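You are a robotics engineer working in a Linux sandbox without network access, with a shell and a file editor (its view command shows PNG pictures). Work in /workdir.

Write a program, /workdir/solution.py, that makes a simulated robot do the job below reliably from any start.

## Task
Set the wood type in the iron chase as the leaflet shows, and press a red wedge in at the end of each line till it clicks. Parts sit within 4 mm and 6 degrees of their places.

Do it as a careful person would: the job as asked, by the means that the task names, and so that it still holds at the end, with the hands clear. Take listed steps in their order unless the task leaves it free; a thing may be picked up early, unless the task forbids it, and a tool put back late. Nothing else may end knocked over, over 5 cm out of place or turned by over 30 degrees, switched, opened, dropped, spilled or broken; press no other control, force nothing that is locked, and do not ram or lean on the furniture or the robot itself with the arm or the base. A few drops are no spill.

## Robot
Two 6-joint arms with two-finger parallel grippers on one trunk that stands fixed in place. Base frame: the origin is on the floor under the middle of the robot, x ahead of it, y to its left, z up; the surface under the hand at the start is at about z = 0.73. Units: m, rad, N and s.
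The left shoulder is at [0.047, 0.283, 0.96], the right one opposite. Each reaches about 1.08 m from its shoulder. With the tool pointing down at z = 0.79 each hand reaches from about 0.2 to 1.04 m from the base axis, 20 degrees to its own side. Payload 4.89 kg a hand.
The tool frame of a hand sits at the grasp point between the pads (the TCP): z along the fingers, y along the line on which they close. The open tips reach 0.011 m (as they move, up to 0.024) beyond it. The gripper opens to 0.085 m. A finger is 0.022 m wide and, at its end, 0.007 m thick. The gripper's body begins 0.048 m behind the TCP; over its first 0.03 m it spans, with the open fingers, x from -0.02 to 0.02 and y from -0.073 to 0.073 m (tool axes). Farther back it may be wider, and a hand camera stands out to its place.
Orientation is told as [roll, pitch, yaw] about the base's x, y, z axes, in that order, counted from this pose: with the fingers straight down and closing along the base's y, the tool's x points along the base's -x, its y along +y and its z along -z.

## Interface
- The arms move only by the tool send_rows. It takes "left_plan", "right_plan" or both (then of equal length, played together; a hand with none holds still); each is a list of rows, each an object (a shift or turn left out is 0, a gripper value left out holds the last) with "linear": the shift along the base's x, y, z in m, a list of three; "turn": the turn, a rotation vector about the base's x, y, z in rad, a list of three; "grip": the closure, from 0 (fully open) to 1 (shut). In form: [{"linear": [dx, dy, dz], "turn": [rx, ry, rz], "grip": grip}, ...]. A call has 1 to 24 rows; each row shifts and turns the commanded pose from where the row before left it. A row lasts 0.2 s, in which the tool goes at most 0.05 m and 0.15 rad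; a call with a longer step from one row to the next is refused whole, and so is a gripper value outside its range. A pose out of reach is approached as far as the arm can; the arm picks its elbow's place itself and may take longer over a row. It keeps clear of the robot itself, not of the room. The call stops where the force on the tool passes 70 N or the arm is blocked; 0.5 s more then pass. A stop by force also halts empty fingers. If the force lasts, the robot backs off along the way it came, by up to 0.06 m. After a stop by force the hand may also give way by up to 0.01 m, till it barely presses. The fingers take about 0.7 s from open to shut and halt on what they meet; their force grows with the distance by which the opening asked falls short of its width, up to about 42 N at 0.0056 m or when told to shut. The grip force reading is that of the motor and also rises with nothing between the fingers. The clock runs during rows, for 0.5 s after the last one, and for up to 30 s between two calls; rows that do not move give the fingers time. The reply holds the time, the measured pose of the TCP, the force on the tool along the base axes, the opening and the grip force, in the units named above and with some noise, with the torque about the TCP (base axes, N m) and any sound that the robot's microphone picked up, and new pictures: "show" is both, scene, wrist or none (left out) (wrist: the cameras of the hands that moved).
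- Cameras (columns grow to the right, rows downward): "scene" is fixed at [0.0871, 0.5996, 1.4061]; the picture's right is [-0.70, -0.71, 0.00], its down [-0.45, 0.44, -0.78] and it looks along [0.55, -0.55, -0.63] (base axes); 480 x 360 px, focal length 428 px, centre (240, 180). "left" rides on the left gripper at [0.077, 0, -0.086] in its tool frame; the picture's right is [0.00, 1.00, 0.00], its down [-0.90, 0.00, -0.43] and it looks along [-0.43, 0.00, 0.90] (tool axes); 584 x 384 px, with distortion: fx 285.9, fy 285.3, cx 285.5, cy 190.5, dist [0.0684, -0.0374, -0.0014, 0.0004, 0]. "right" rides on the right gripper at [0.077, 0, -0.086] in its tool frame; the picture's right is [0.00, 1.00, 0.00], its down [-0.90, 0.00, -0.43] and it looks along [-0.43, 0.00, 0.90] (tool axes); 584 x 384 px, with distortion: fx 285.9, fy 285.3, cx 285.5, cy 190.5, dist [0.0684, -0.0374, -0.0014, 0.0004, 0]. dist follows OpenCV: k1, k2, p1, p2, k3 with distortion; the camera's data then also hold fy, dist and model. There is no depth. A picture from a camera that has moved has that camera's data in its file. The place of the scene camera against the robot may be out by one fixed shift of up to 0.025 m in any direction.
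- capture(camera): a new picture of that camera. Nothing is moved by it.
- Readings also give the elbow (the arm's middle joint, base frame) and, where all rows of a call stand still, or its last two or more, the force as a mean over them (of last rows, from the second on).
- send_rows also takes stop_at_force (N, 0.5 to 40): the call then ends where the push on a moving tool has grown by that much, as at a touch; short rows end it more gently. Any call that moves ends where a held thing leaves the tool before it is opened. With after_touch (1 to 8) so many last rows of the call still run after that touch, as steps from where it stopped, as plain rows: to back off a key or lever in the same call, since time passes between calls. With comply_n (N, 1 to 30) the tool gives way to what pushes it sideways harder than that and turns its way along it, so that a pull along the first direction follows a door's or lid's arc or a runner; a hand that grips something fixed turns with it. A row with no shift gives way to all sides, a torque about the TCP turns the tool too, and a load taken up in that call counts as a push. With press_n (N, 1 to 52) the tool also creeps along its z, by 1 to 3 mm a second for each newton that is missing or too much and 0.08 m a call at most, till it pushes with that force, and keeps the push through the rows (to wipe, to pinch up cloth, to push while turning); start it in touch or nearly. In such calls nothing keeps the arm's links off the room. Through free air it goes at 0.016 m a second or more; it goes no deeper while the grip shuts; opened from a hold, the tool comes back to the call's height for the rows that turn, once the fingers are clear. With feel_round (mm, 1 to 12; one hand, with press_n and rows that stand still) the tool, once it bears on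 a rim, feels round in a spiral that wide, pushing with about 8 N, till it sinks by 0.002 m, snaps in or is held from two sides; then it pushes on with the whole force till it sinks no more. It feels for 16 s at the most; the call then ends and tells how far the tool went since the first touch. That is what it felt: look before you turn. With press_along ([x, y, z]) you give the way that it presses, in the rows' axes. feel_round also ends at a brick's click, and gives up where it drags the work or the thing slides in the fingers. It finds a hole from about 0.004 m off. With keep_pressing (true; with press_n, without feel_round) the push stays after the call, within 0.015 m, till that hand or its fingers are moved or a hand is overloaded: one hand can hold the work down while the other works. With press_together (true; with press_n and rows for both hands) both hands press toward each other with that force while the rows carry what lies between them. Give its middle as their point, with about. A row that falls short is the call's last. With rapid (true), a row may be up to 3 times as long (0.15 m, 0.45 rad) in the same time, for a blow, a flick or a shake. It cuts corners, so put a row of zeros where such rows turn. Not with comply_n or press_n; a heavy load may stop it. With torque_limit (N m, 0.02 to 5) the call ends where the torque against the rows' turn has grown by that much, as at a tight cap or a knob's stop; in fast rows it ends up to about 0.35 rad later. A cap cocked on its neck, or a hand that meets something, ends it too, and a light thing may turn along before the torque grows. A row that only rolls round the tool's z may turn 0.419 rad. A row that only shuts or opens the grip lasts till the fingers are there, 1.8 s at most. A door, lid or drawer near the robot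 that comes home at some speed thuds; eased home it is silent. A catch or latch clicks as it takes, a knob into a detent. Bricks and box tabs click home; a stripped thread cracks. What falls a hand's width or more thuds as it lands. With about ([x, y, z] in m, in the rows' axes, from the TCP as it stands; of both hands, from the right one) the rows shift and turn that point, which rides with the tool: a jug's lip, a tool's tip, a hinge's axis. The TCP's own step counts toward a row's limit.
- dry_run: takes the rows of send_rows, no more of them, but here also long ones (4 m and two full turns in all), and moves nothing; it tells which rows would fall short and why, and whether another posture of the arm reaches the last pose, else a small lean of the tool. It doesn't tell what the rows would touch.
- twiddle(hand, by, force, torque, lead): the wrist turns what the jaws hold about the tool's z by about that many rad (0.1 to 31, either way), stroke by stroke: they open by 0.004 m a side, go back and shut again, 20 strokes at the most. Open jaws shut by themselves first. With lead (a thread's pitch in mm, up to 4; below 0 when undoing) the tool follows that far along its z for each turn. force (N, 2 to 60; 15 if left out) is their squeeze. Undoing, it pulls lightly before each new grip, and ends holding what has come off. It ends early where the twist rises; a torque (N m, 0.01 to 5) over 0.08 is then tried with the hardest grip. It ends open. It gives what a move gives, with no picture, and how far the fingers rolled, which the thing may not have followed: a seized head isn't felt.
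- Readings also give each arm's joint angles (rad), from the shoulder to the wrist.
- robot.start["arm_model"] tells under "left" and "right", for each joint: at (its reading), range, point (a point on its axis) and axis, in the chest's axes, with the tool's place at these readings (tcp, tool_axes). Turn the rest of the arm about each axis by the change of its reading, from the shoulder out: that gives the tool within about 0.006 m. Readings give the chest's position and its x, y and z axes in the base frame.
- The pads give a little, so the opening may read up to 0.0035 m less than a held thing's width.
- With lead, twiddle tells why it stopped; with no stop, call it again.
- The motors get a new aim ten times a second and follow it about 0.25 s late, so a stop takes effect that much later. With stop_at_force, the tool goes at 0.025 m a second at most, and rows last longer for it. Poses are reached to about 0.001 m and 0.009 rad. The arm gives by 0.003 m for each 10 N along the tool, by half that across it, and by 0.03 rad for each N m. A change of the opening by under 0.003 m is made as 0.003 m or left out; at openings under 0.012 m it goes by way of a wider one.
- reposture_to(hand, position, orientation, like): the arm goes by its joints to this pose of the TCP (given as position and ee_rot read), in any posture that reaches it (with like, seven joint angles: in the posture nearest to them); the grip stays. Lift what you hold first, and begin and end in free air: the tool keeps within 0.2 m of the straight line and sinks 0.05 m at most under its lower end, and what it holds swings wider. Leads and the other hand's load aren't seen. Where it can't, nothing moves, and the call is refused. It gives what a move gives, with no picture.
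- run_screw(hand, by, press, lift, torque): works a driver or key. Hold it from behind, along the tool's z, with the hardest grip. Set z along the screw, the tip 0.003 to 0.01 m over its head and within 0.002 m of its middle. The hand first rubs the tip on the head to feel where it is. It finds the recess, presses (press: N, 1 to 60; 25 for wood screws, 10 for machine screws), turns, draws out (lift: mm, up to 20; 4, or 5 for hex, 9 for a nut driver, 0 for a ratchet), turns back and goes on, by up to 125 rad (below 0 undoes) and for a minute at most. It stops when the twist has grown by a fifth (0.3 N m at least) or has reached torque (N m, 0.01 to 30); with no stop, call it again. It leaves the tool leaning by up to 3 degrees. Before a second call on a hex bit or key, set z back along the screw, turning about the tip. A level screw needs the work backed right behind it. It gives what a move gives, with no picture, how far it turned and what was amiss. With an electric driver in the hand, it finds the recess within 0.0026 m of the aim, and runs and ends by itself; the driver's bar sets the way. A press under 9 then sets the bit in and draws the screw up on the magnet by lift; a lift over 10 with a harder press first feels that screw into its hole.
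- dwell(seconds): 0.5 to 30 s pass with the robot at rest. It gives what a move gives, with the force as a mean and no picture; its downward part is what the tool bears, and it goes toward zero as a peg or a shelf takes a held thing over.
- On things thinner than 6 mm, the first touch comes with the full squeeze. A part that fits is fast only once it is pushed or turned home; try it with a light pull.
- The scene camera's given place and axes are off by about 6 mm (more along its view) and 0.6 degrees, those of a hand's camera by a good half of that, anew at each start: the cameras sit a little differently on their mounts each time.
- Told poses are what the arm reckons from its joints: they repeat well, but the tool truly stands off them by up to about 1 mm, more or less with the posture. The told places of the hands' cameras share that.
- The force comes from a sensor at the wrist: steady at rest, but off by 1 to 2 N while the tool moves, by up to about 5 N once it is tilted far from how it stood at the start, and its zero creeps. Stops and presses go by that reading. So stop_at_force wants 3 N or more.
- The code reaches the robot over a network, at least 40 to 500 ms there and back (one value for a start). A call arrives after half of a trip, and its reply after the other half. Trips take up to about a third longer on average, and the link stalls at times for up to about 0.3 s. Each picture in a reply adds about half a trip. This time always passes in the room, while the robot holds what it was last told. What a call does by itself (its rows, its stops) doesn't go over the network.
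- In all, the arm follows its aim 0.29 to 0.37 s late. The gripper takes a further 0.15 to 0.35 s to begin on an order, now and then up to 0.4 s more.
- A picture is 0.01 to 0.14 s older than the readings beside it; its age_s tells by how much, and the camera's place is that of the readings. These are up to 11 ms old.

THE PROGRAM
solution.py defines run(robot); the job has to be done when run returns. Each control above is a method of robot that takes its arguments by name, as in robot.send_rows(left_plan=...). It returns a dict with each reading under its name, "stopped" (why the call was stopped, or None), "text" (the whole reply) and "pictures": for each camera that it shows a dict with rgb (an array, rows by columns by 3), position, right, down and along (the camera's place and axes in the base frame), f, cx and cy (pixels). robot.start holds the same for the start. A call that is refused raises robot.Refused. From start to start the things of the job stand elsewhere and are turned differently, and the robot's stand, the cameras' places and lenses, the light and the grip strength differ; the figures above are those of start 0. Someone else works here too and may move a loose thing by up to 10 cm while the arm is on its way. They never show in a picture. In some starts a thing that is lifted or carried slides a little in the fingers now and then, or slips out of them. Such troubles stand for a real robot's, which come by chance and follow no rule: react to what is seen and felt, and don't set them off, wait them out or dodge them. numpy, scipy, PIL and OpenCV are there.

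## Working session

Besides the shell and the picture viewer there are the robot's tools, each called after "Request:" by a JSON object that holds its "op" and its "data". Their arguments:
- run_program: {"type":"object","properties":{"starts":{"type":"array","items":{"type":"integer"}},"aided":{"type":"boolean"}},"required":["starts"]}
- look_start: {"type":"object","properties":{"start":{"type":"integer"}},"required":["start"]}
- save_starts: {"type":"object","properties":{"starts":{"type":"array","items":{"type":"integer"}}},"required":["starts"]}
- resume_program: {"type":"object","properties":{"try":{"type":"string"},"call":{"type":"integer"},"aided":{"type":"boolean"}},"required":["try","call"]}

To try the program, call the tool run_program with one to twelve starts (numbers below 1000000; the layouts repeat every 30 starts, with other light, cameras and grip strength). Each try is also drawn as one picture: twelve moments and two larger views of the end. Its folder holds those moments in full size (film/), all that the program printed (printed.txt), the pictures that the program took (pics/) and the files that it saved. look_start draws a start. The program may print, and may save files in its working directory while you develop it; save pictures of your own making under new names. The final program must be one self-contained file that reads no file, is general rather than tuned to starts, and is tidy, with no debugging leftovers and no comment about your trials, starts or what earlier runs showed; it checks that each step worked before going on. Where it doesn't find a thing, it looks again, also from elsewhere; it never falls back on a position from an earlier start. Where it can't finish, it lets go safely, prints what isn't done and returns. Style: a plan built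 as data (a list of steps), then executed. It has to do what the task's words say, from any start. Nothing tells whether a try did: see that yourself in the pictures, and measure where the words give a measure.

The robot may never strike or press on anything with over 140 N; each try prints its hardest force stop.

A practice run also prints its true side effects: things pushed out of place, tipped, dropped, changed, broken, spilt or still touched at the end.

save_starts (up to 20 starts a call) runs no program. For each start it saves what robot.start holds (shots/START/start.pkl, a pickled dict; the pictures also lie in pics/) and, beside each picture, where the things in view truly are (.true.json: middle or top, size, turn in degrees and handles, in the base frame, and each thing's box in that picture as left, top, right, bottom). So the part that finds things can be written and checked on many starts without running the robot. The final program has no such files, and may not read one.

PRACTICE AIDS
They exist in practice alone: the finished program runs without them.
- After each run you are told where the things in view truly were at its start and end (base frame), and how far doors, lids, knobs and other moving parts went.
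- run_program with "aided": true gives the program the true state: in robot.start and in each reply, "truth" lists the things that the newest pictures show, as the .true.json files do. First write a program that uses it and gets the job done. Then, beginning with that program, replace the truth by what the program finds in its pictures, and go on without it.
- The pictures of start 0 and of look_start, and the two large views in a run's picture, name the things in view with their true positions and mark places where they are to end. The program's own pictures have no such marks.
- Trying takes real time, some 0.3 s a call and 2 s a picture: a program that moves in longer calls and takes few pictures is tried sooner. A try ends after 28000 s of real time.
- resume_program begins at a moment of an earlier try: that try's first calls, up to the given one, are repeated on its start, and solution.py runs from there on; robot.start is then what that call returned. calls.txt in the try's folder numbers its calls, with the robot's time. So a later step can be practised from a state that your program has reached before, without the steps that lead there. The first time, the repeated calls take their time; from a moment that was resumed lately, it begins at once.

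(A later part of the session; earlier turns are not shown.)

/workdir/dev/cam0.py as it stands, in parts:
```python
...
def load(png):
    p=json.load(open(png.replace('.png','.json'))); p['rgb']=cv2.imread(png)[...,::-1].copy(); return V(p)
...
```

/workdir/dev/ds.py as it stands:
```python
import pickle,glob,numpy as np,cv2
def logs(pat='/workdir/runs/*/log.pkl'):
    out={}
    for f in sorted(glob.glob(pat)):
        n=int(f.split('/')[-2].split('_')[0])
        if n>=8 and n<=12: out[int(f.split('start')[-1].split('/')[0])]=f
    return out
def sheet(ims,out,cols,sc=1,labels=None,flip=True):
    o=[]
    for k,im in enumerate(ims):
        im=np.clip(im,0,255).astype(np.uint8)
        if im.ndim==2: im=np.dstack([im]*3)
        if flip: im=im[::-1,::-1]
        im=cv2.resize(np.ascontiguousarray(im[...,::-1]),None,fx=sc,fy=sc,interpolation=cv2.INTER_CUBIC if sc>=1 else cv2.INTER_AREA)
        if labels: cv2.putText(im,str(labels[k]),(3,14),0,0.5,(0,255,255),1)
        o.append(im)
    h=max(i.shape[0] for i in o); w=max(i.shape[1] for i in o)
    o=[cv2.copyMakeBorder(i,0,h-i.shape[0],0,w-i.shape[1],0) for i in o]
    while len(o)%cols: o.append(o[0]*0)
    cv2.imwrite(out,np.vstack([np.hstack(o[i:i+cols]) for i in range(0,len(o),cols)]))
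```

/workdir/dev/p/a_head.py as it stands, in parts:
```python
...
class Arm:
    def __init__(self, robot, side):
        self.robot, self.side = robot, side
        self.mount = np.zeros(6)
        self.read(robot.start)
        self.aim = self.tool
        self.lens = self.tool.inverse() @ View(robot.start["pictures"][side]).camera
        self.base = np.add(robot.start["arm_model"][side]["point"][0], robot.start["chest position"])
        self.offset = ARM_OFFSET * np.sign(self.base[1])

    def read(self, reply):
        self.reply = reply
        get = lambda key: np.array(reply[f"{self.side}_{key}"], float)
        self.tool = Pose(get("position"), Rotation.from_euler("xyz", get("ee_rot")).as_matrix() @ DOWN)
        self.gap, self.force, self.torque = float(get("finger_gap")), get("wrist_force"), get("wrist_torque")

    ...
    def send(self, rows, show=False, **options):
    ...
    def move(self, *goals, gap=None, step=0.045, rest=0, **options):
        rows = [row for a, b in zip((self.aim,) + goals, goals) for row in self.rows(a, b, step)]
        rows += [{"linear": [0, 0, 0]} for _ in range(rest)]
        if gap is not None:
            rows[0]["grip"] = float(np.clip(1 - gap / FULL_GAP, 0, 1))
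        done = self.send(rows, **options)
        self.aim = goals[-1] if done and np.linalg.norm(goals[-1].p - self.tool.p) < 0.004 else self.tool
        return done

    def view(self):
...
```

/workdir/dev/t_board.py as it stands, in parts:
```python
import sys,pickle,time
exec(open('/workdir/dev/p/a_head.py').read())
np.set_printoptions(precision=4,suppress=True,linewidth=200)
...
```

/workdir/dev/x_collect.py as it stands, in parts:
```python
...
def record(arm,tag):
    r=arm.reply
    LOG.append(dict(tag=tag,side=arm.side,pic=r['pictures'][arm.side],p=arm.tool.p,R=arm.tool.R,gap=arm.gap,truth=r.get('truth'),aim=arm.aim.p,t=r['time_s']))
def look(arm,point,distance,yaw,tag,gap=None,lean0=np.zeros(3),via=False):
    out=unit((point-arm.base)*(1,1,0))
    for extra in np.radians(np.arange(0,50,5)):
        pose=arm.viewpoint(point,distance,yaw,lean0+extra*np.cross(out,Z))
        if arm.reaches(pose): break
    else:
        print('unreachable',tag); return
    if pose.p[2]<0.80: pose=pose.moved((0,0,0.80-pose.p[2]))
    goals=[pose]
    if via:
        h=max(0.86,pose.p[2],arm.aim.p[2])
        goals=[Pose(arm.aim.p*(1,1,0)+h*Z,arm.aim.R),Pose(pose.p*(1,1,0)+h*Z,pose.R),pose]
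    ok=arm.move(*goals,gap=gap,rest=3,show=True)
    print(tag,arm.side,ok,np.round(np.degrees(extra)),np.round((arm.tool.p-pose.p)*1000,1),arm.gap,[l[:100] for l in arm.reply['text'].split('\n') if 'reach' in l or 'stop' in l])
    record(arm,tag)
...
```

View /workdir/tmp/a.png

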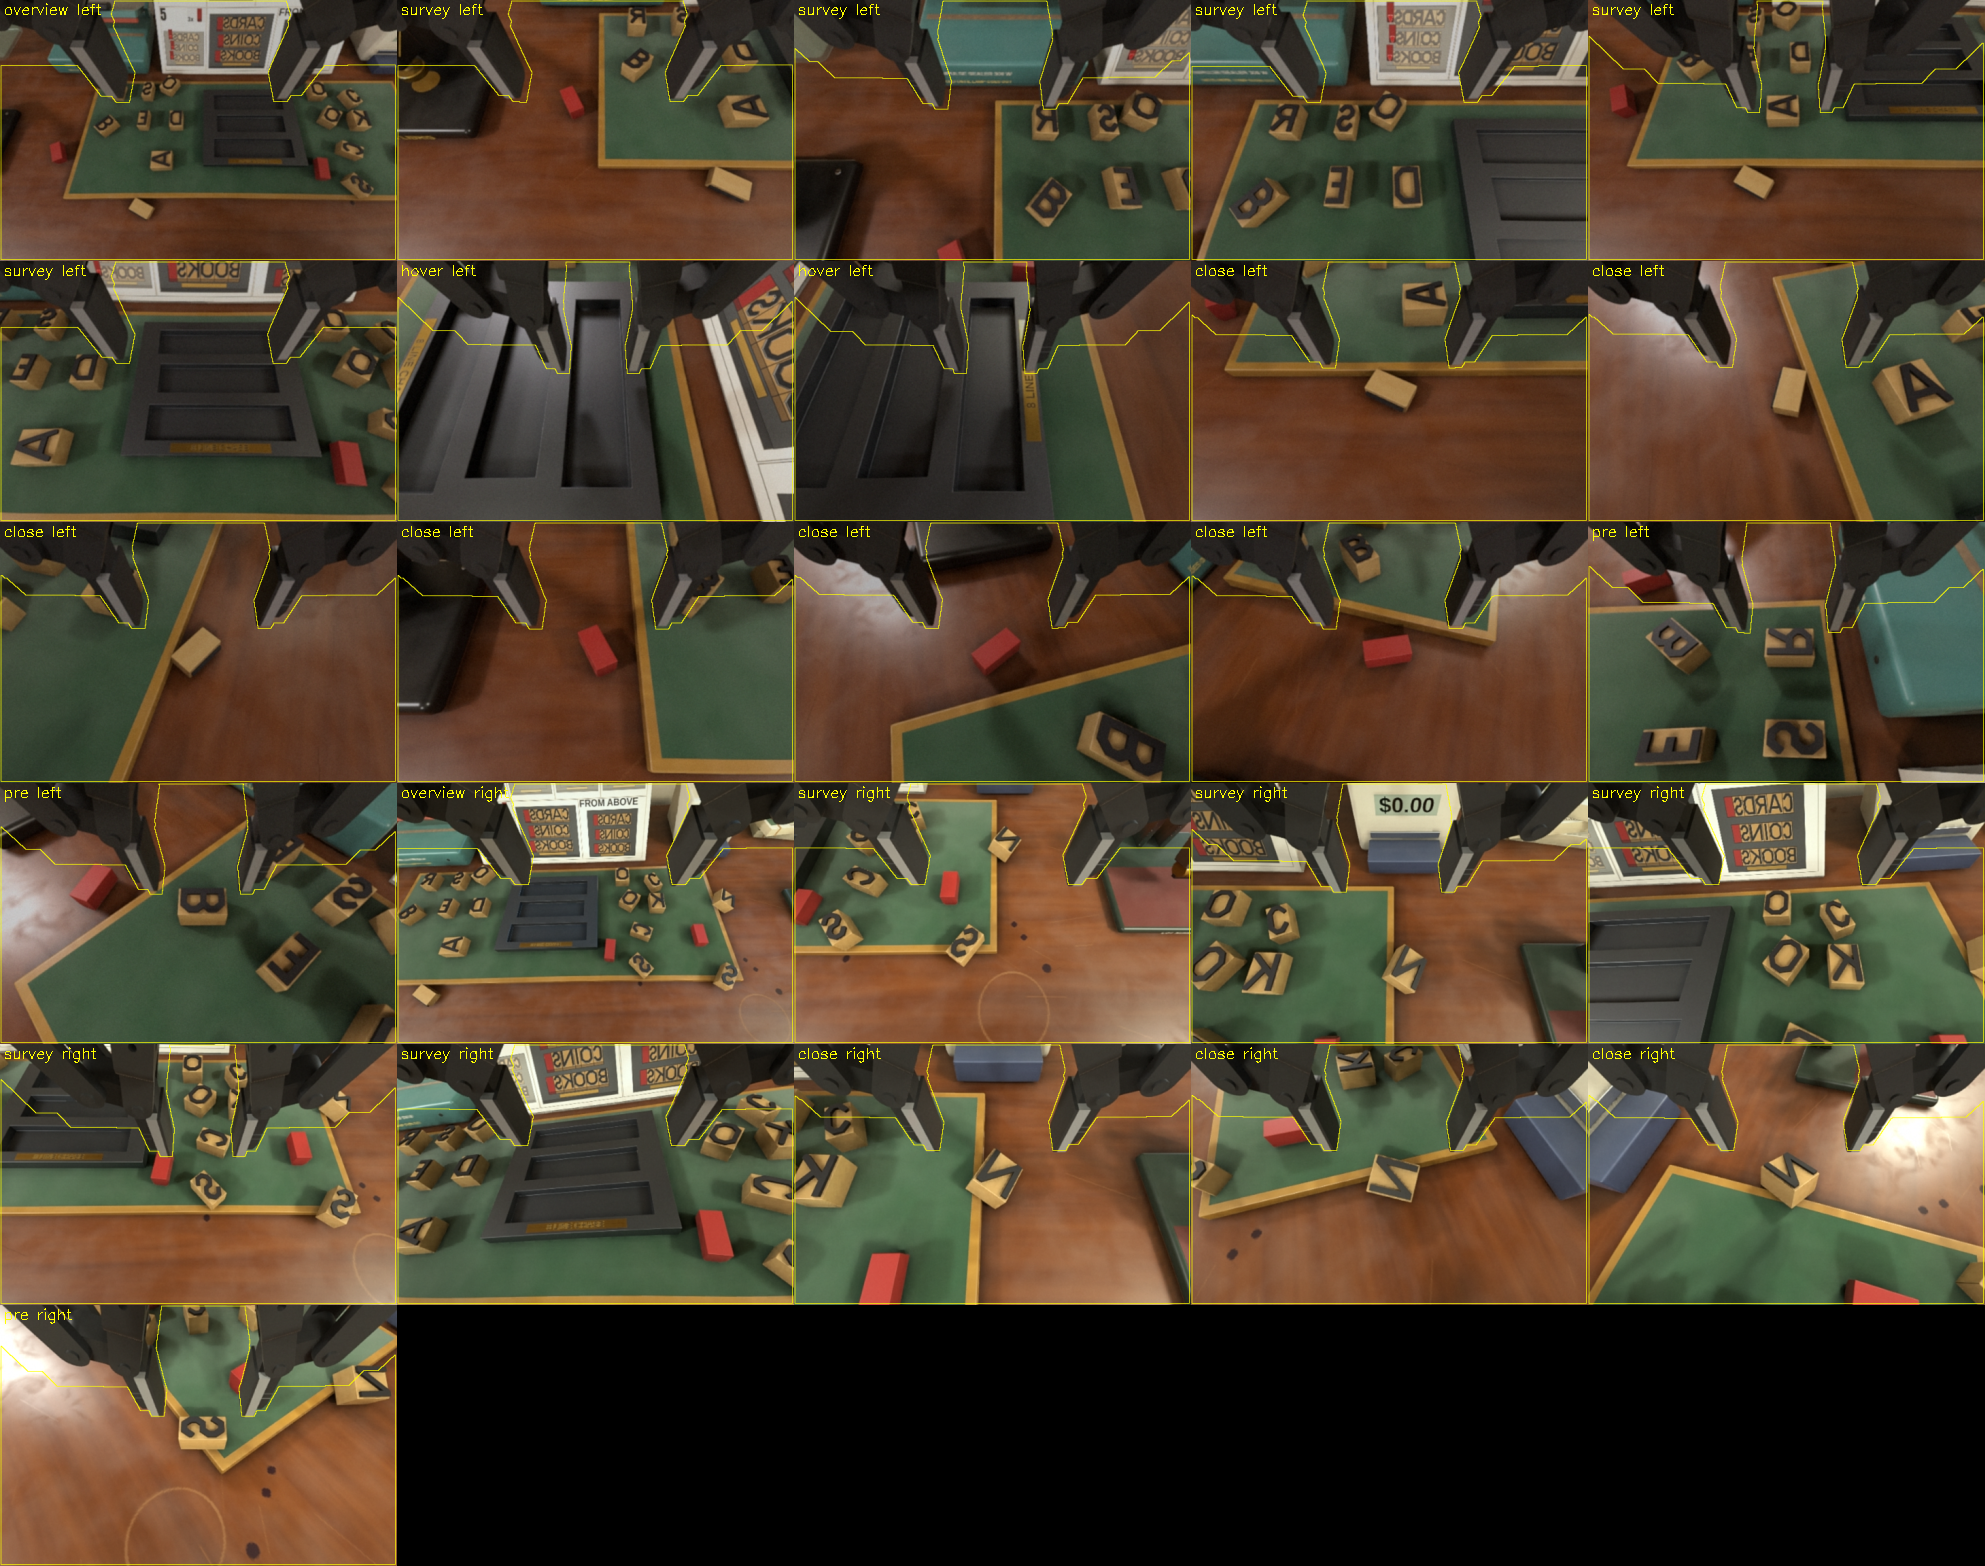

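```bash
cd /workdir/dev && python3 - <<'E'
s=open('p/a_head.py').read()
s=s.replace("zip((self.aim,) + goals, goals)","zip((self.tool,) + goals, goals)")
s=s.replace("""        done = self.send(rows, **options)
        self.aim = goals[-1] if done and np.linalg.norm(goals[-1].p - self.tool.p) < 0.004 else self.tool
        return done
""","""        return self.send(rows, **options)
""").replace("        self.aim = self.tool\n","")
open('p/a_head.py','w').write(s)
s=open('x_collect.py').read()
s=s.replace("arm.aim","arm.tool").replace("a.aim","a.tool")
s=s.replace("    print(tag,arm.side,ok,","    if not ok or np.linalg.norm(arm.tool.p-pose.p)>0.002: print(tag,arm.side,ok,")
open('x_collect.py','w').write(s)
E
cat p/a_head.py x_collect.py > ../solution.py
```

```text
(no output)
```

Request:
{"op": "run_program", "data": {"starts": [1,3,5,8,9,10,12,13,16,24,28,17], "aided": true}}

```text
start 1: the program ran to its end; ended at 146 s after 42 calls; force stops 0; side effects: none; picture: runs/009_start1/film.png
truly, at the start (base frame, m): letter c block middle [0.608, -0.14, 0.754], turned 162.0 degrees; letter a block middle [0.647, 0.498, 0.747], turned -15.0 degrees; letter r block middle [0.842, 0.406, 0.754], turned 84.0 degrees; letter d block middle [0.758, 0.299, 0.754], turned 39.0 degrees; letter s block middle [0.647, -0.054, 0.754], turned -171.0 degrees; letter c block middle [0.827, -0.106, 0.754], turned -174.0 degrees; letter o block middle [0.829, -0.03, 0.754], turned -91.0 degrees; letter i block middle [0.641, 0.268, 0.754], turned 87.0 degrees; letter n block middle [0.839, -0.233, 0.751], turned 59.0 degrees; letter s block middle [0.808, 0.361, 0.754], turned -76.0 degrees; letter b block middle [0.782, 0.444, 0.754], turned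 -175.0 degrees; letter o block middle [0.829, 0.28, 0.754], turned -93.0 degrees; letter o block middle [0.739, -0.046, 0.754], turned -170.0 degrees; letter k block middle [0.754, -0.098, 0.754], turned -92.0 degrees; letter s block middle [0.679, -0.119, 0.754], turned -103.0 degrees; red wedge middle [0.618, 0.359, 0.752], turned 139.0 degrees
truly, at the end (base frame, m): letter c block middle [0.608, -0.14, 0.754], turned 162.0 degrees; letter a block middle [0.647, 0.498, 0.747], turned -15.0 degrees; letter r block middle [0.842, 0.406, 0.754], turned 84.0 degrees; letter d block middle [0.758, 0.299, 0.754], turned 39.0 degrees; letter s block middle [0.647, -0.054, 0.754], turned -171.0 degrees; letter c block middle [0.827, -0.106, 0.754], turned -174.0 degrees; letter o block middle [0.829, -0.03, 0.754], turned -91.0 degrees; letter i block middle [0.641, 0.268, 0.754], turned 87.0 degrees; letter n block middle [0.839, -0.233, 0.751], turned 59.0 degrees; letter s block middle [0.808, 0.361, 0.754], turned -76.0 degrees; letter b block middle [0.782, 0.444, 0.754], turned -175.0 degrees; letter o block middle [0.829, 0.28, 0.754], turned -93.0 degrees; letter o block middle [0.739, -0.046, 0.754], turned -170.0 degrees; letter s block middle [0.679, -0.119, 0.754], turned -103.0 degrees; red wedge middle [0.618, 0.359, 0.752], turned 139.0 degrees; red wedge middle [0.572, -0.05, 0.739], turned -150.0 degrees

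start 3: the program ran to its end; ended at 110 s after 36 calls; force stops 0; side effects: none; picture: runs/009_start3/film.png
truly, at the start (base frame, m): letter c block middle [0.763, -0.208, 0.754], turned -22.0 degrees; letter a block middle [0.623, 0.301, 0.754], turned 37.0 degrees; letter r block middle [0.789, 0.445, 0.754], turned 97.0 degrees; letter d block middle [0.724, 0.271, 0.754], turned 28.0 degrees; letter s block middle [0.55, -0.203, 0.754], turned -30.0 degrees; letter c block middle [0.779, -0.098, 0.754], turned -87.0 degrees; letter o block middle [0.779, -0.03, 0.754], turned -91.0 degrees; letter i block middle [0.53, 0.305, 0.742], turned -149.0 degrees; letter n block middle [0.621, -0.234, 0.75], turned -6.0 degrees; letter s block middle [0.807, 0.361, 0.754], turned -141.0 degrees; letter b block middle [0.669, 0.423, 0.754], turned -174.0 degrees; letter o block middle [0.779, 0.28, 0.754], turned -93.0 degrees; letter o block middle [0.704, -0.03, 0.754], turned -88.0 degrees; letter k block middle [0.721, -0.099, 0.754], turned -137.0 degrees; letter s block middle [0.551, -0.056, 0.754], turned -149.0 degrees; red wedge middle [0.643, 0.499, 0.74], turned 157.0 degrees
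truly, at the end (base frame, m): letter c block middle [0.763, -0.208, 0.754], turned -22.0 degrees; letter a block middle [0.623, 0.301, 0.754], turned 37.0 degrees; letter r block middle [0.789, 0.445, 0.754], turned 97.0 degrees; letter d block middle [0.724, 0.271, 0.754], turned 28.0 degrees; letter s block middle [0.55, -0.203, 0.754], turned -30.0 degrees; letter c block middle [0.779, -0.098, 0.754], turned -87.0 degrees; letter o block middle [0.779, -0.03, 0.754], turned -91.0 degrees; letter n block middle [0.622, -0.234, 0.75], turned -6.0 degrees; letter s block middle [0.807, 0.361, 0.754], turned -141.0 degrees; letter b block middle [0.669, 0.423, 0.754], turned -174.0 degrees; letter o block middle [0.779, 0.28, 0.754], turned -93.0 degrees; letter o block middle [0.704, -0.03, 0.754], turned -88.0 degrees; letter k block middle [0.682, -0.14, 0.754], turned -133.0 degrees; letter s block middle [0.551, -0.056, 0.754], turned -149.0 degrees; red wedge middle [0.643, 0.499, 0.74], turned 157.0 degrees; red wedge middle [0.622, -0.127, 0.752], turned -42.0 degrees

start 5: the program ran to its end; ended at 115 s after 36 calls; force stops 0; side effects: none; picture: runs/009_start5/film.png
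truly, at the start (base frame, m): letter c block middle [0.629, -0.048, 0.754], turned -94.0 degrees; letter a block middle [0.56, 0.473, 0.754], turned -164.0 degrees; letter r block middle [0.779, 0.466, 0.754], turned -93.0 degrees; letter d block middle [0.704, 0.33, 0.754], turned -88.0 degrees; letter s block middle [0.606, -0.156, 0.754], turned -120.0 degrees; letter c block middle [0.779, -0.048, 0.754], turned -87.0 degrees; letter o block middle [0.795, 0.04, 0.754], turned -10.0 degrees; letter i block middle [0.654, 0.558, 0.742], turned 146.0 degrees; letter n block middle [0.54, -0.122, 0.751], turned 60.0 degrees; letter s block middle [0.779, 0.398, 0.754], turned -94.0 degrees; letter b block middle [0.696, 0.444, 0.754], turned -144.0 degrees; letter o block middle [0.779, 0.33, 0.754], turned -93.0 degrees; letter o block middle [0.704, 0.02, 0.754], turned -88.0 degrees; letter k block middle [0.704, -0.048, 0.754], turned -92.0 degrees; letter s block middle [0.644, 0.034, 0.754], turned 52.0 degrees; red wedge middle [0.629, 0.466, 0.752], turned -90.0 degrees
truly, at the end (base frame, m): letter c block middle [0.629, -0.048, 0.754], turned -94.0 degrees; letter a block middle [0.56, 0.473, 0.754], turned -164.0 degrees; letter r block middle [0.779, 0.466, 0.754], turned -93.0 degrees; letter d block middle [0.704, 0.33, 0.754], turned -88.0 degrees; letter s block middle [0.606, -0.156, 0.754], turned -120.0 degrees; letter c block middle [0.779, -0.048, 0.754], turned -87.0 degrees; letter o block middle [0.795, 0.04, 0.754], turned -10.0 degrees; letter i block middle [0.654, 0.558, 0.742], turned 146.0 degrees; letter n block middle [0.54, -0.122, 0.751], turned 60.0 degrees; letter s block middle [0.779, 0.398, 0.754], turned -94.0 degrees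; letter b block middle [0.696, 0.444, 0.754], turned -144.0 degrees; letter o block middle [0.779, 0.33, 0.754], turned -93.0 degrees; letter o block middle [0.704, 0.02, 0.754], turned -88.0 degrees; letter k block middle [0.704, -0.048, 0.754], turned -92.0 degrees; letter s block middle [0.644, 0.034, 0.754], turned 52.0 degrees; red wedge middle [0.629, 0.466, 0.752], turned -90.0 degrees

start 8: the program ran to its end; ended at 81 s after 26 calls; force stops 0; side effects: none; picture: runs/009_start8/film.png
truly, at the start (base frame, m): letter c block middle [0.819, -0.154, 0.754], turned -72.0 degrees; letter a block middle [0.784, 0.305, 0.754], turned 3.0 degrees; letter r block middle [0.929, 0.416, 0.754], turned -93.0 degrees; letter d block middle [0.848, 0.307, 0.754], turned -109.0 degrees; letter s block middle [0.761, -0.203, 0.754], turned 114.0 degrees; letter c block middle [0.929, -0.098, 0.754], turned -87.0 degrees; letter o block middle [0.927, -0.019, 0.754], turned 82.0 degrees; letter i block middle [0.732, 0.302, 0.754], turned -178.0 degrees; letter n block middle [0.963, -0.154, 0.754], turned -86.0 degrees; letter s block middle [0.929, 0.348, 0.754], turned -94.0 degrees; letter b block middle [0.794, 0.437, 0.754], turned 178.0 degrees; letter o block middle [0.95, 0.266, 0.754], turned -3.0 degrees; letter o block middle [0.854, -0.03, 0.754], turned -88.0 degrees; letter k block middle [0.854, -0.078, 0.754], turned 97.0 degrees; letter s block middle [0.739, -0.145, 0.754], turned -116.0 degrees; red wedge middle [0.738, 0.403, 0.752], turned -59.0 degrees
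truly, at the end (base frame, m): letter c block middle [0.819, -0.154, 0.754], turned -72.0 degrees; letter a block middle [0.784, 0.305, 0.754], turned 3.0 degrees; letter r block middle [0.929, 0.416, 0.754], turned -93.0 degrees; letter d block middle [0.848, 0.307, 0.754], turned -109.0 degrees; letter s block middle [0.761, -0.203, 0.754], turned 114.0 degrees; letter c block middle [0.929, -0.098, 0.754], turned -87.0 degrees; letter o block middle [0.927, -0.019, 0.754], turned 82.0 degrees; letter i block middle [0.732, 0.302, 0.754], turned -178.0 degrees; letter n block middle [0.963, -0.154, 0.754], turned -86.0 degrees; letter s block middle [0.929, 0.348, 0.754], turned -94.0 degrees; letter b block middle [0.794, 0.437, 0.754], turned 178.0 degrees; letter o block middle [0.95, 0.266, 0.754], turned -3.0 degrees; letter o block middle [0.854, -0.03, 0.754], turned -88.0 degrees; letter k block middle [0.854, -0.078, 0.754], turned 97.0 degrees; letter s block middle [0.739, -0.145, 0.754], turned -116.0 degrees; red wedge middle [0.733, 0.345, 0.752], turned -48.0 degrees

start 9: the program ran to its end; ended at 76 s after 26 calls; force stops 0; side effects: none; picture: runs/009_start9/film.png
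truly, at the start (base frame, m): letter c block middle [0.772, -0.058, 0.754], turned -125.0 degrees; letter a block middle [0.756, 0.467, 0.754], turned 18.0 degrees; letter r block middle [0.949, 0.516, 0.754], turned -36.0 degrees; letter d block middle [0.854, 0.38, 0.754], turned -88.0 degrees; letter s block middle [0.938, -0.04, 0.754], turned -18.0 degrees; letter c block middle [0.948, 0.019, 0.754], turned -84.0 degrees; letter o block middle [0.929, 0.07, 0.754], turned -91.0 degrees; letter i block middle [0.671, 0.481, 0.742], turned -81.0 degrees; letter n block middle [0.901, -0.116, 0.754], turned -36.0 degrees; letter s block middle [0.806, 0.44, 0.754], turned 0.0 degrees; letter b block middle [0.854, 0.516, 0.754], turned -89.0 degrees; letter o block middle [0.929, 0.38, 0.754], turned -93.0 degrees; letter o block middle [0.848, 0.06, 0.754], turned -123.0 degrees; letter k block middle [0.854, 0.002, 0.754], turned -92.0 degrees; letter s block middle [0.716, 0.071, 0.754], turned 40.0 degrees; red wedge middle [0.779, 0.516, 0.752], turned -90.0 degrees
truly, at the end (base frame, m): letter c block middle [0.772, -0.058, 0.754], turned -125.0 degrees; letter a block middle [0.756, 0.467, 0.754], turned 18.0 degrees; letter r block middle [0.949, 0.516, 0.754], turned -36.0 degrees; letter d block middle [0.854, 0.38, 0.754], turned -88.0 degrees; letter s block middle [0.938, -0.04, 0.754], turned -18.0 degrees; letter c block middle [0.948, 0.019, 0.754], turned -84.0 degrees; letter o block middle [0.929, 0.07, 0.754], turned -91.0 degrees; letter i block middle [0.671, 0.481, 0.742], turned -81.0 degrees; letter n block middle [0.901, -0.116, 0.754], turned -36.0 degrees; letter s block middle [0.806, 0.44, 0.754], turned 0.0 degrees; letter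 b block middle [0.854, 0.516, 0.754], turned -89.0 degrees; letter o block middle [0.929, 0.38, 0.754], turned -93.0 degrees; letter o block middle [0.848, 0.06, 0.754], turned -123.0 degrees; letter k block middle [0.854, 0.002, 0.754], turned -92.0 degrees; letter s block middle [0.716, 0.071, 0.754], turned 40.0 degrees; red wedge middle [0.779, 0.516, 0.752], turned -90.0 degrees

start 10: the program ran to its end; ended at 125 s after 38 calls; force stops 0; side effects: none; picture: runs/009_start10/film.png
truly, at the start (base frame, m): letter c block middle [0.655, -0.203, 0.754], turned -73.0 degrees; letter a block middle [0.603, 0.36, 0.754], turned 94.0 degrees; letter r block middle [0.829, 0.416, 0.754], turned -93.0 degrees; letter d block middle [0.756, 0.3, 0.754], turned -90.0 degrees; letter s block middle [0.576, -0.124, 0.74], turned 23.0 degrees; letter c block middle [0.829, -0.098, 0.754], turned -87.0 degrees; letter o block middle [0.829, -0.03, 0.754], turned -91.0 degrees; letter i block middle [0.56, 0.271, 0.742], turned -91.0 degrees; letter n block middle [0.839, -0.215, 0.754], turned -174.0 degrees; letter s block middle [0.829, 0.348, 0.754], turned -94.0 degrees; letter b block middle [0.754, 0.416, 0.754], turned -89.0 degrees; letter o block middle [0.808, 0.286, 0.754], turned 178.0 degrees; letter o block middle [0.754, -0.03, 0.754], turned -88.0 degrees; letter k block middle [0.72, -0.098, 0.754], turned -29.0 degrees; letter s block middle [0.736, -0.236, 0.751], turned -143.0 degrees; red wedge middle [0.682, 0.492, 0.739], turned -95.0 degrees
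truly, at the end (base frame, m): letter c block middle [0.655, -0.203, 0.754], turned -73.0 degrees; letter a block middle [0.603, 0.36, 0.754], turned 94.0 degrees; letter r block middle [0.829, 0.416, 0.754], turned -93.0 degrees; letter d block middle [0.756, 0.3, 0.754], turned -90.0 degrees; letter s block middle [0.576, -0.124, 0.74], turned 23.0 degrees; letter c block middle [0.829, -0.098, 0.754], turned -87.0 degrees; letter o block middle [0.829, -0.03, 0.754], turned -91.0 degrees; letter i block middle [0.56, 0.271, 0.742], turned -91.0 degrees; letter n block middle [0.839, -0.215, 0.754], turned -174.0 degrees; letter s block middle [0.829, 0.348, 0.754], turned -94.0 degrees; letter b block middle [0.754, 0.416, 0.754], turned -89.0 degrees; letter o block middle [0.808, 0.286, 0.754], turned 178.0 degrees; letter o block middle [0.754, -0.03, 0.754], turned -88.0 degrees; letter k block middle [0.72, -0.098, 0.754], turned -29.0 degrees; red wedge middle [0.682, 0.492, 0.739], turned -95.0 degrees; red wedge middle [0.64, -0.151, 0.752], turned 160.0 degrees

start 12: the program ran to its end; ended at 130 s after 37 calls; force stops 0; side effects: none; picture: runs/009_start12/film.png
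truly, at the start (base frame, m): letter c block middle [0.782, -0.122, 0.754], turned 85.0 degrees; letter a block middle [0.533, 0.488, 0.749], turned -129.0 degrees; letter r block middle [0.779, 0.516, 0.754], turned -93.0 degrees; letter d block middle [0.713, 0.41, 0.754], turned -96.0 degrees; letter s block middle [0.56, 0.077, 0.754], turned -107.0 degrees; letter c block middle [0.779, 0.002, 0.754], turned -87.0 degrees; letter o block middle [0.764, 0.067, 0.754], turned 71.0 degrees; letter i block middle [0.607, 0.513, 0.754], turned -50.0 degrees; letter n block middle [0.71, -0.054, 0.754], turned 180.0 degrees; letter s block middle [0.767, 0.442, 0.754], turned -161.0 degrees; letter b block middle [0.704, 0.516, 0.754], turned -89.0 degrees; letter o block middle [0.764, 0.388, 0.754], turned -176.0 degrees; letter o block middle [0.704, 0.07, 0.754], turned -88.0 degrees; letter k block middle [0.704, 0.002, 0.754], turned -92.0 degrees; letter s block middle [0.723, -0.134, 0.75], turned 176.0 degrees; red wedge middle [0.63, 0.427, 0.752], turned 118.0 degrees
truly, at the end (base frame, m): letter c block middle [0.782, -0.122, 0.754], turned 85.0 degrees; letter a block middle [0.533, 0.488, 0.749], turned -129.0 degrees; letter r block middle [0.779, 0.516, 0.754], turned -93.0 degrees; letter d block middle [0.713, 0.41, 0.754], turned -96.0 degrees; letter c block middle [0.779, 0.002, 0.754], turned -87.0 degrees; letter o block middle [0.764, 0.067, 0.754], turned 71.0 degrees; letter i block middle [0.607, 0.513, 0.754], turned -50.0 degrees; letter n block middle [0.71, -0.054, 0.754], turned 180.0 degrees; letter s block middle [0.767, 0.442, 0.754], turned -161.0 degrees; letter b block middle [0.704, 0.516, 0.754], turned -89.0 degrees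; letter o block middle [0.764, 0.388, 0.754], turned -176.0 degrees; letter k block middle [0.704, 0.002, 0.754], turned -92.0 degrees; letter s block middle [0.723, -0.134, 0.75], turned 176.0 degrees; red wedge middle [0.63, 0.427, 0.752], turned 118.0 degrees; red wedge middle [0.664, -0.134, 0.748], turned -20.0 degrees; red wedge middle [0.574, -0.014, 0.752], turned -9.0 degrees

start 13: the program ran to its end; ended at 127 s after 40 calls; force stops 0; side effects: none; picture: runs/009_start13/film.png
truly, at the start (base frame, m): letter c block middle [0.769, -0.092, 0.754], turned -95.0 degrees; letter a block middle [0.569, 0.475, 0.754], turned -23.0 degrees; letter r block middle [0.779, 0.466, 0.754], turned -93.0 degrees; letter d block middle [0.704, 0.33, 0.754], turned -88.0 degrees; letter s block middle [0.64, -0.066, 0.754], turned 26.0 degrees; letter c block middle [0.812, 0.123, 0.754], turned 4.0 degrees; letter o block middle [0.79, 0.009, 0.754], turned -15.0 degrees; letter i block middle [0.524, 0.364, 0.737], turned -12.0 degrees; letter n block middle [0.791, -0.204, 0.746], turned -107.0 degrees; letter s block middle [0.779, 0.398, 0.754], turned -94.0 degrees; letter b block middle [0.694, 0.493, 0.754], turned -151.0 degrees; letter o block middle [0.774, 0.31, 0.754], turned 168.0 degrees; letter o block middle [0.702, 0.029, 0.754], turned 111.0 degrees; letter k block middle [0.704, -0.048, 0.754], turned -92.0 degrees; letter s block middle [0.588, -0.12, 0.754], turned -170.0 degrees; red wedge middle [0.634, 0.383, 0.752], turned -75.0 degrees
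truly, at the end (base frame, m): letter c block middle [0.769, -0.092, 0.754], turned -95.0 degrees; letter a block middle [0.569, 0.475, 0.754], turned -23.0 degrees; letter r block middle [0.779, 0.466, 0.754], turned -93.0 degrees; letter d block middle [0.704, 0.33, 0.754], turned -88.0 degrees; letter s block middle [0.64, -0.066, 0.754], turned 26.0 degrees; letter c block middle [0.812, 0.123, 0.754], turned 4.0 degrees; letter o block middle [0.79, 0.009, 0.754], turned -15.0 degrees; letter i block middle [0.524, 0.364, 0.737], turned -12.0 degrees; letter s block middle [0.779, 0.398, 0.754], turned -94.0 degrees; letter b block middle [0.694, 0.493, 0.754], turned -151.0 degrees; letter o block middle [0.774, 0.31, 0.754], turned 168.0 degrees; letter o block middle [0.702, 0.029, 0.754], turned 111.0 degrees; letter k block middle [0.704, -0.048, 0.754], turned -92.0 degrees; letter s block middle [0.588, -0.12, 0.754], turned -170.0 degrees; red wedge middle [0.634, 0.383, 0.752], turned -75.0 degrees; red wedge middle [0.661, -0.205, 0.739], turned -129.0 degrees

start 16: the program ran to its end; ended at 125 s after 38 calls; force stops 0; side effects: none; picture: runs/009_start16/film.png
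truly, at the start (base frame, m): letter c block middle [0.708, -0.3, 0.741], turned -38.0 degrees; letter a block middle [0.712, 0.357, 0.754], turned 11.0 degrees; letter r block middle [0.879, 0.366, 0.754], turned -93.0 degrees; letter d block middle [0.804, 0.23, 0.754], turned -88.0 degrees; letter s block middle [0.83, -0.193, 0.754], turned 21.0 degrees; letter c block middle [0.863, -0.141, 0.754], turned 70.0 degrees; letter o block middle [0.85, -0.083, 0.754], turned -79.0 degrees; letter i block middle [0.672, 0.446, 0.737], turned 118.0 degrees; letter n block middle [0.696, -0.143, 0.754], turned 122.0 degrees; letter s block middle [0.895, 0.279, 0.754], turned 80.0 degrees; letter b block middle [0.824, 0.342, 0.754], turned -86.0 degrees; letter o block middle [0.879, 0.23, 0.754], turned -93.0 degrees; letter o block middle [0.779, -0.066, 0.754], turned -171.0 degrees; letter k block middle [0.781, -0.132, 0.754], turned -145.0 degrees; letter s block middle [0.878, -0.268, 0.754], turned 155.0 degrees; red wedge middle [0.667, 0.264, 0.752], turned 110.0 degrees
truly, at the end (base frame, m): letter c block middle [0.708, -0.3, 0.741], turned -38.0 degrees; letter a block middle [0.712, 0.357, 0.754], turned 11.0 degrees; letter r block middle [0.879, 0.366, 0.754], turned -93.0 degrees; letter d block middle [0.804, 0.23, 0.754], turned -88.0 degrees; letter i block middle [0.672, 0.446, 0.737], turned 118.0 degrees; letter n block middle [0.696, -0.143, 0.754], turned 122.0 degrees; letter s block middle [0.895, 0.279, 0.754], turned 80.0 degrees; letter b block middle [0.824, 0.342, 0.754], turned -86.0 degrees; letter o block middle [0.879, 0.23, 0.754], turned -93.0 degrees; letter o block middle [0.779, -0.066, 0.754], turned -171.0 degrees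; letter k block middle [0.781, -0.132, 0.754], turned -145.0 degrees; letter s block middle [0.878, -0.268, 0.754], turned 155.0 degrees; red wedge middle [0.667, 0.264, 0.752], turned 110.0 degrees; red wedge middle [0.624, -0.198, 0.739], turned 156.0 degrees; numbering press knob middle [0.754, -0.5, 0.805], turned to -0.0 degrees (shut 0.0, open 18.0); numbering press middle [0.758, -0.5, 0.773], turned -90.0 degrees
truly, parts that move: numbering press knob turns from 0 (shut) to 18 (open) degrees: -0 at the start, -0 to -0 on the way, -0 at the end

start 24: the program ran to its end; ended at 122 s after 36 calls; force stops 0; side effects: none; picture: runs/009_start24/film.png
truly, at the start (base frame, m): letter c block middle [0.601, -0.221, 0.754], turned -106.0 degrees; letter a block middle [0.569, 0.217, 0.742], turned 150.0 degrees; letter r block middle [0.805, 0.343, 0.754], turned 94.0 degrees; letter d block middle [0.754, 0.23, 0.754], turned -88.0 degrees; letter s block middle [0.653, -0.082, 0.754], turned -8.0 degrees; letter c block middle [0.796, -0.143, 0.754], turned -36.0 degrees; letter o block middle [0.801, -0.066, 0.754], turned -112.0 degrees; letter i block middle [0.617, 0.325, 0.754], turned -163.0 degrees; letter n block middle [0.819, -0.256, 0.754], turned -69.0 degrees; letter s block middle [0.88, 0.341, 0.746], turned 178.0 degrees; letter b block middle [0.783, 0.395, 0.754], turned 79.0 degrees; letter o block middle [0.812, 0.234, 0.754], turned -12.0 degrees; letter o block middle [0.74, -0.136, 0.754], turned 157.0 degrees; letter k block middle [0.862, 0.068, 0.754], turned 5.0 degrees; letter s block middle [0.746, -0.247, 0.754], turned 164.0 degrees; red wedge middle [0.681, 0.3, 0.752], turned 79.0 degrees
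truly, at the end (base frame, m): letter c block middle [0.601, -0.221, 0.754], turned -106.0 degrees; letter a block middle [0.569, 0.217, 0.742], turned 150.0 degrees; letter r block middle [0.805, 0.343, 0.754], turned 94.0 degrees; letter d block middle [0.754, 0.23, 0.754], turned -88.0 degrees; letter s block middle [0.653, -0.082, 0.754], turned -8.0 degrees; letter c block middle [0.796, -0.143, 0.754], turned -36.0 degrees; letter o block middle [0.801, -0.066, 0.754], turned -112.0 degrees; letter i block middle [0.617, 0.325, 0.754], turned -163.0 degrees; letter n block middle [0.819, -0.256, 0.754], turned -69.0 degrees; letter s block middle [0.88, 0.341, 0.746], turned 179.0 degrees; letter b block middle [0.783, 0.395, 0.754], turned 79.0 degrees; letter o block middle [0.812, 0.234, 0.754], turned -12.0 degrees; letter o block middle [0.707, -0.088, 0.754], turned 157.0 degrees; letter k block middle [0.862, 0.068, 0.754], turned 5.0 degrees; letter s block middle [0.746, -0.247, 0.754], turned 164.0 degrees; red wedge middle [0.681, 0.3, 0.752], turned 79.0 degrees

start 28: the program ran to its end; ended at 129 s after 37 calls; force stops 0; side effects: none; picture: runs/009_start28/film.png
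truly, at the start (base frame, m): letter c block middle [0.722, -0.305, 0.754], turned 30.0 degrees; letter a block middle [0.523, 0.382, 0.751], turned 154.0 degrees; letter r block middle [0.752, 0.333, 0.754], turned -179.0 degrees; letter d block middle [0.633, 0.162, 0.754], turned -10.0 degrees; letter s block middle [0.604, -0.126, 0.754], turned 24.0 degrees; letter c block middle [0.729, -0.198, 0.754], turned -87.0 degrees; letter o block middle [0.712, -0.124, 0.754], turned 157.0 degrees; letter i block middle [0.5, 0.268, 0.754], turned 157.0 degrees; letter n block middle [0.515, -0.269, 0.754], turned -90.0 degrees; letter s block middle [0.75, 0.272, 0.754], turned 92.0 degrees; letter b block middle [0.594, 0.325, 0.754], turned -22.0 degrees; letter o block middle [0.753, 0.174, 0.754], turned -130.0 degrees; letter o block middle [0.654, -0.13, 0.754], turned -88.0 degrees; letter k block middle [0.654, -0.198, 0.754], turned -92.0 degrees; letter s block middle [0.718, -0.25, 0.754], turned 75.0 degrees; red wedge middle [0.607, 0.404, 0.739], turned -123.0 degrees
truly, at the end (base frame, m): letter c block middle [0.722, -0.305, 0.754], turned 30.0 degrees; letter a block middle [0.523, 0.382, 0.751], turned 154.0 degrees; letter r block middle [0.752, 0.333, 0.754], turned -179.0 degrees; letter d block middle [0.633, 0.162, 0.754], turned -10.0 degrees; letter s block middle [0.604, -0.126, 0.754], turned 24.0 degrees; letter c block middle [0.729, -0.198, 0.754], turned -87.0 degrees; letter o block middle [0.712, -0.124, 0.754], turned 157.0 degrees; letter i block middle [0.5, 0.268, 0.754], turned 157.0 degrees; letter n block middle [0.515, -0.269, 0.754], turned -90.0 degrees; letter s block middle [0.75, 0.272, 0.754], turned 92.0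 degrees; letter b block middle [0.594, 0.325, 0.754], turned -22.0 degrees; letter o block middle [0.753, 0.174, 0.754], turned -130.0 degrees; letter o block middle [0.654, -0.13, 0.754], turned -88.0 degrees; letter k block middle [0.654, -0.198, 0.754], turned -92.0 degrees; letter s block middle [0.718, -0.25, 0.754], turned 75.0 degrees; red wedge middle [0.607, 0.404, 0.739], turned -123.0 degrees

start 17: the program ran to its end; ended at 109 s after 35 calls; force stops 0; side effects: none; picture: runs/009_start17/film.png
truly, at the start (base frame, m): letter c block middle [0.644, -0.156, 0.754], turned 66.0 degrees; letter a block middle [0.626, 0.552, 0.742], turned 4.0 degrees; letter r block middle [0.776, 0.444, 0.754], turned -56.0 degrees; letter d block middle [0.672, 0.342, 0.754], turned 146.0 degrees; letter s block middle [0.712, -0.126, 0.754], turned 161.0 degrees; letter c block middle [0.751, -0.054, 0.754], turned 176.0 degrees; letter o block middle [0.808, -0.031, 0.754], turned -30.0 degrees; letter i block middle [0.576, 0.543, 0.748], turned 158.0 degrees; letter n block middle [0.779, -0.116, 0.754], turned -90.0 degrees; letter s block middle [0.779, 0.398, 0.754], turned -94.0 degrees; letter b block middle [0.704, 0.466, 0.754], turned -89.0 degrees; letter o block middle [0.794, 0.333, 0.754], turned -64.0 degrees; letter o block middle [0.711, 0.039, 0.754], turned 140.0 degrees; letter k block middle [0.673, -0.041, 0.754], turned -101.0 degrees; letter s block middle [0.767, -0.17, 0.754], turned -164.0 degrees; red wedge middle [0.643, 0.443, 0.752], turned -164.0 degrees
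truly, at the end (base frame, m): letter c block middle [0.644, -0.156, 0.754], turned 66.0 degrees; letter a block middle [0.626, 0.552, 0.742], turned 4.0 degrees; letter r block middle [0.774, 0.493, 0.754], turned -53.0 degrees; letter d block middle [0.672, 0.342, 0.754], turned 146.0 degrees; letter s block middle [0.712, -0.126, 0.754], turned 161.0 degrees; letter c block middle [0.751, -0.054, 0.754], turned 176.0 degrees; letter o block middle [0.808, -0.031, 0.754], turned -30.0 degrees; letter i block middle [0.576, 0.543, 0.748], turned 158.0 degrees; letter n block middle [0.779, -0.116, 0.754], turned -90.0 degrees; letter s block middle [0.779, 0.398, 0.754], turned -94.0 degrees; letter b block middle [0.704, 0.466, 0.754], turned -89.0 degrees; letter o block middle [0.794, 0.333, 0.754], turned -64.0 degrees; letter o block middle [0.711, 0.039, 0.754], turned 140.0 degrees; letter k block middle [0.673, -0.041, 0.754], turned -101.0 degrees; red wedge middle [0.643, 0.443, 0.752], turned -164.0 degrees; red wedge middle [0.611, -0.09, 0.752], turned 116.0 degrees
```

```bash
cd /workdir; python3 - <<'E'
import sys; sys.path.insert(0,'/workdir/dev')
from ds import *
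ims=[];lab=[]
for st in (0,7,13,17):
    L=pickle.load(open(logs()[st],'rb'))['log']
    for k in (4,6):
        e=L[k]; im=e['pic']['rgb'][215:345,150:430].astype(float)
        ims.append(255*(im/255)**0.6); lab.append(f"{st} {e['gap']}")
sheet(ims,'/workdir/tmp/a.png',2,3.4,lab)
E
```

```text
(no output)
```

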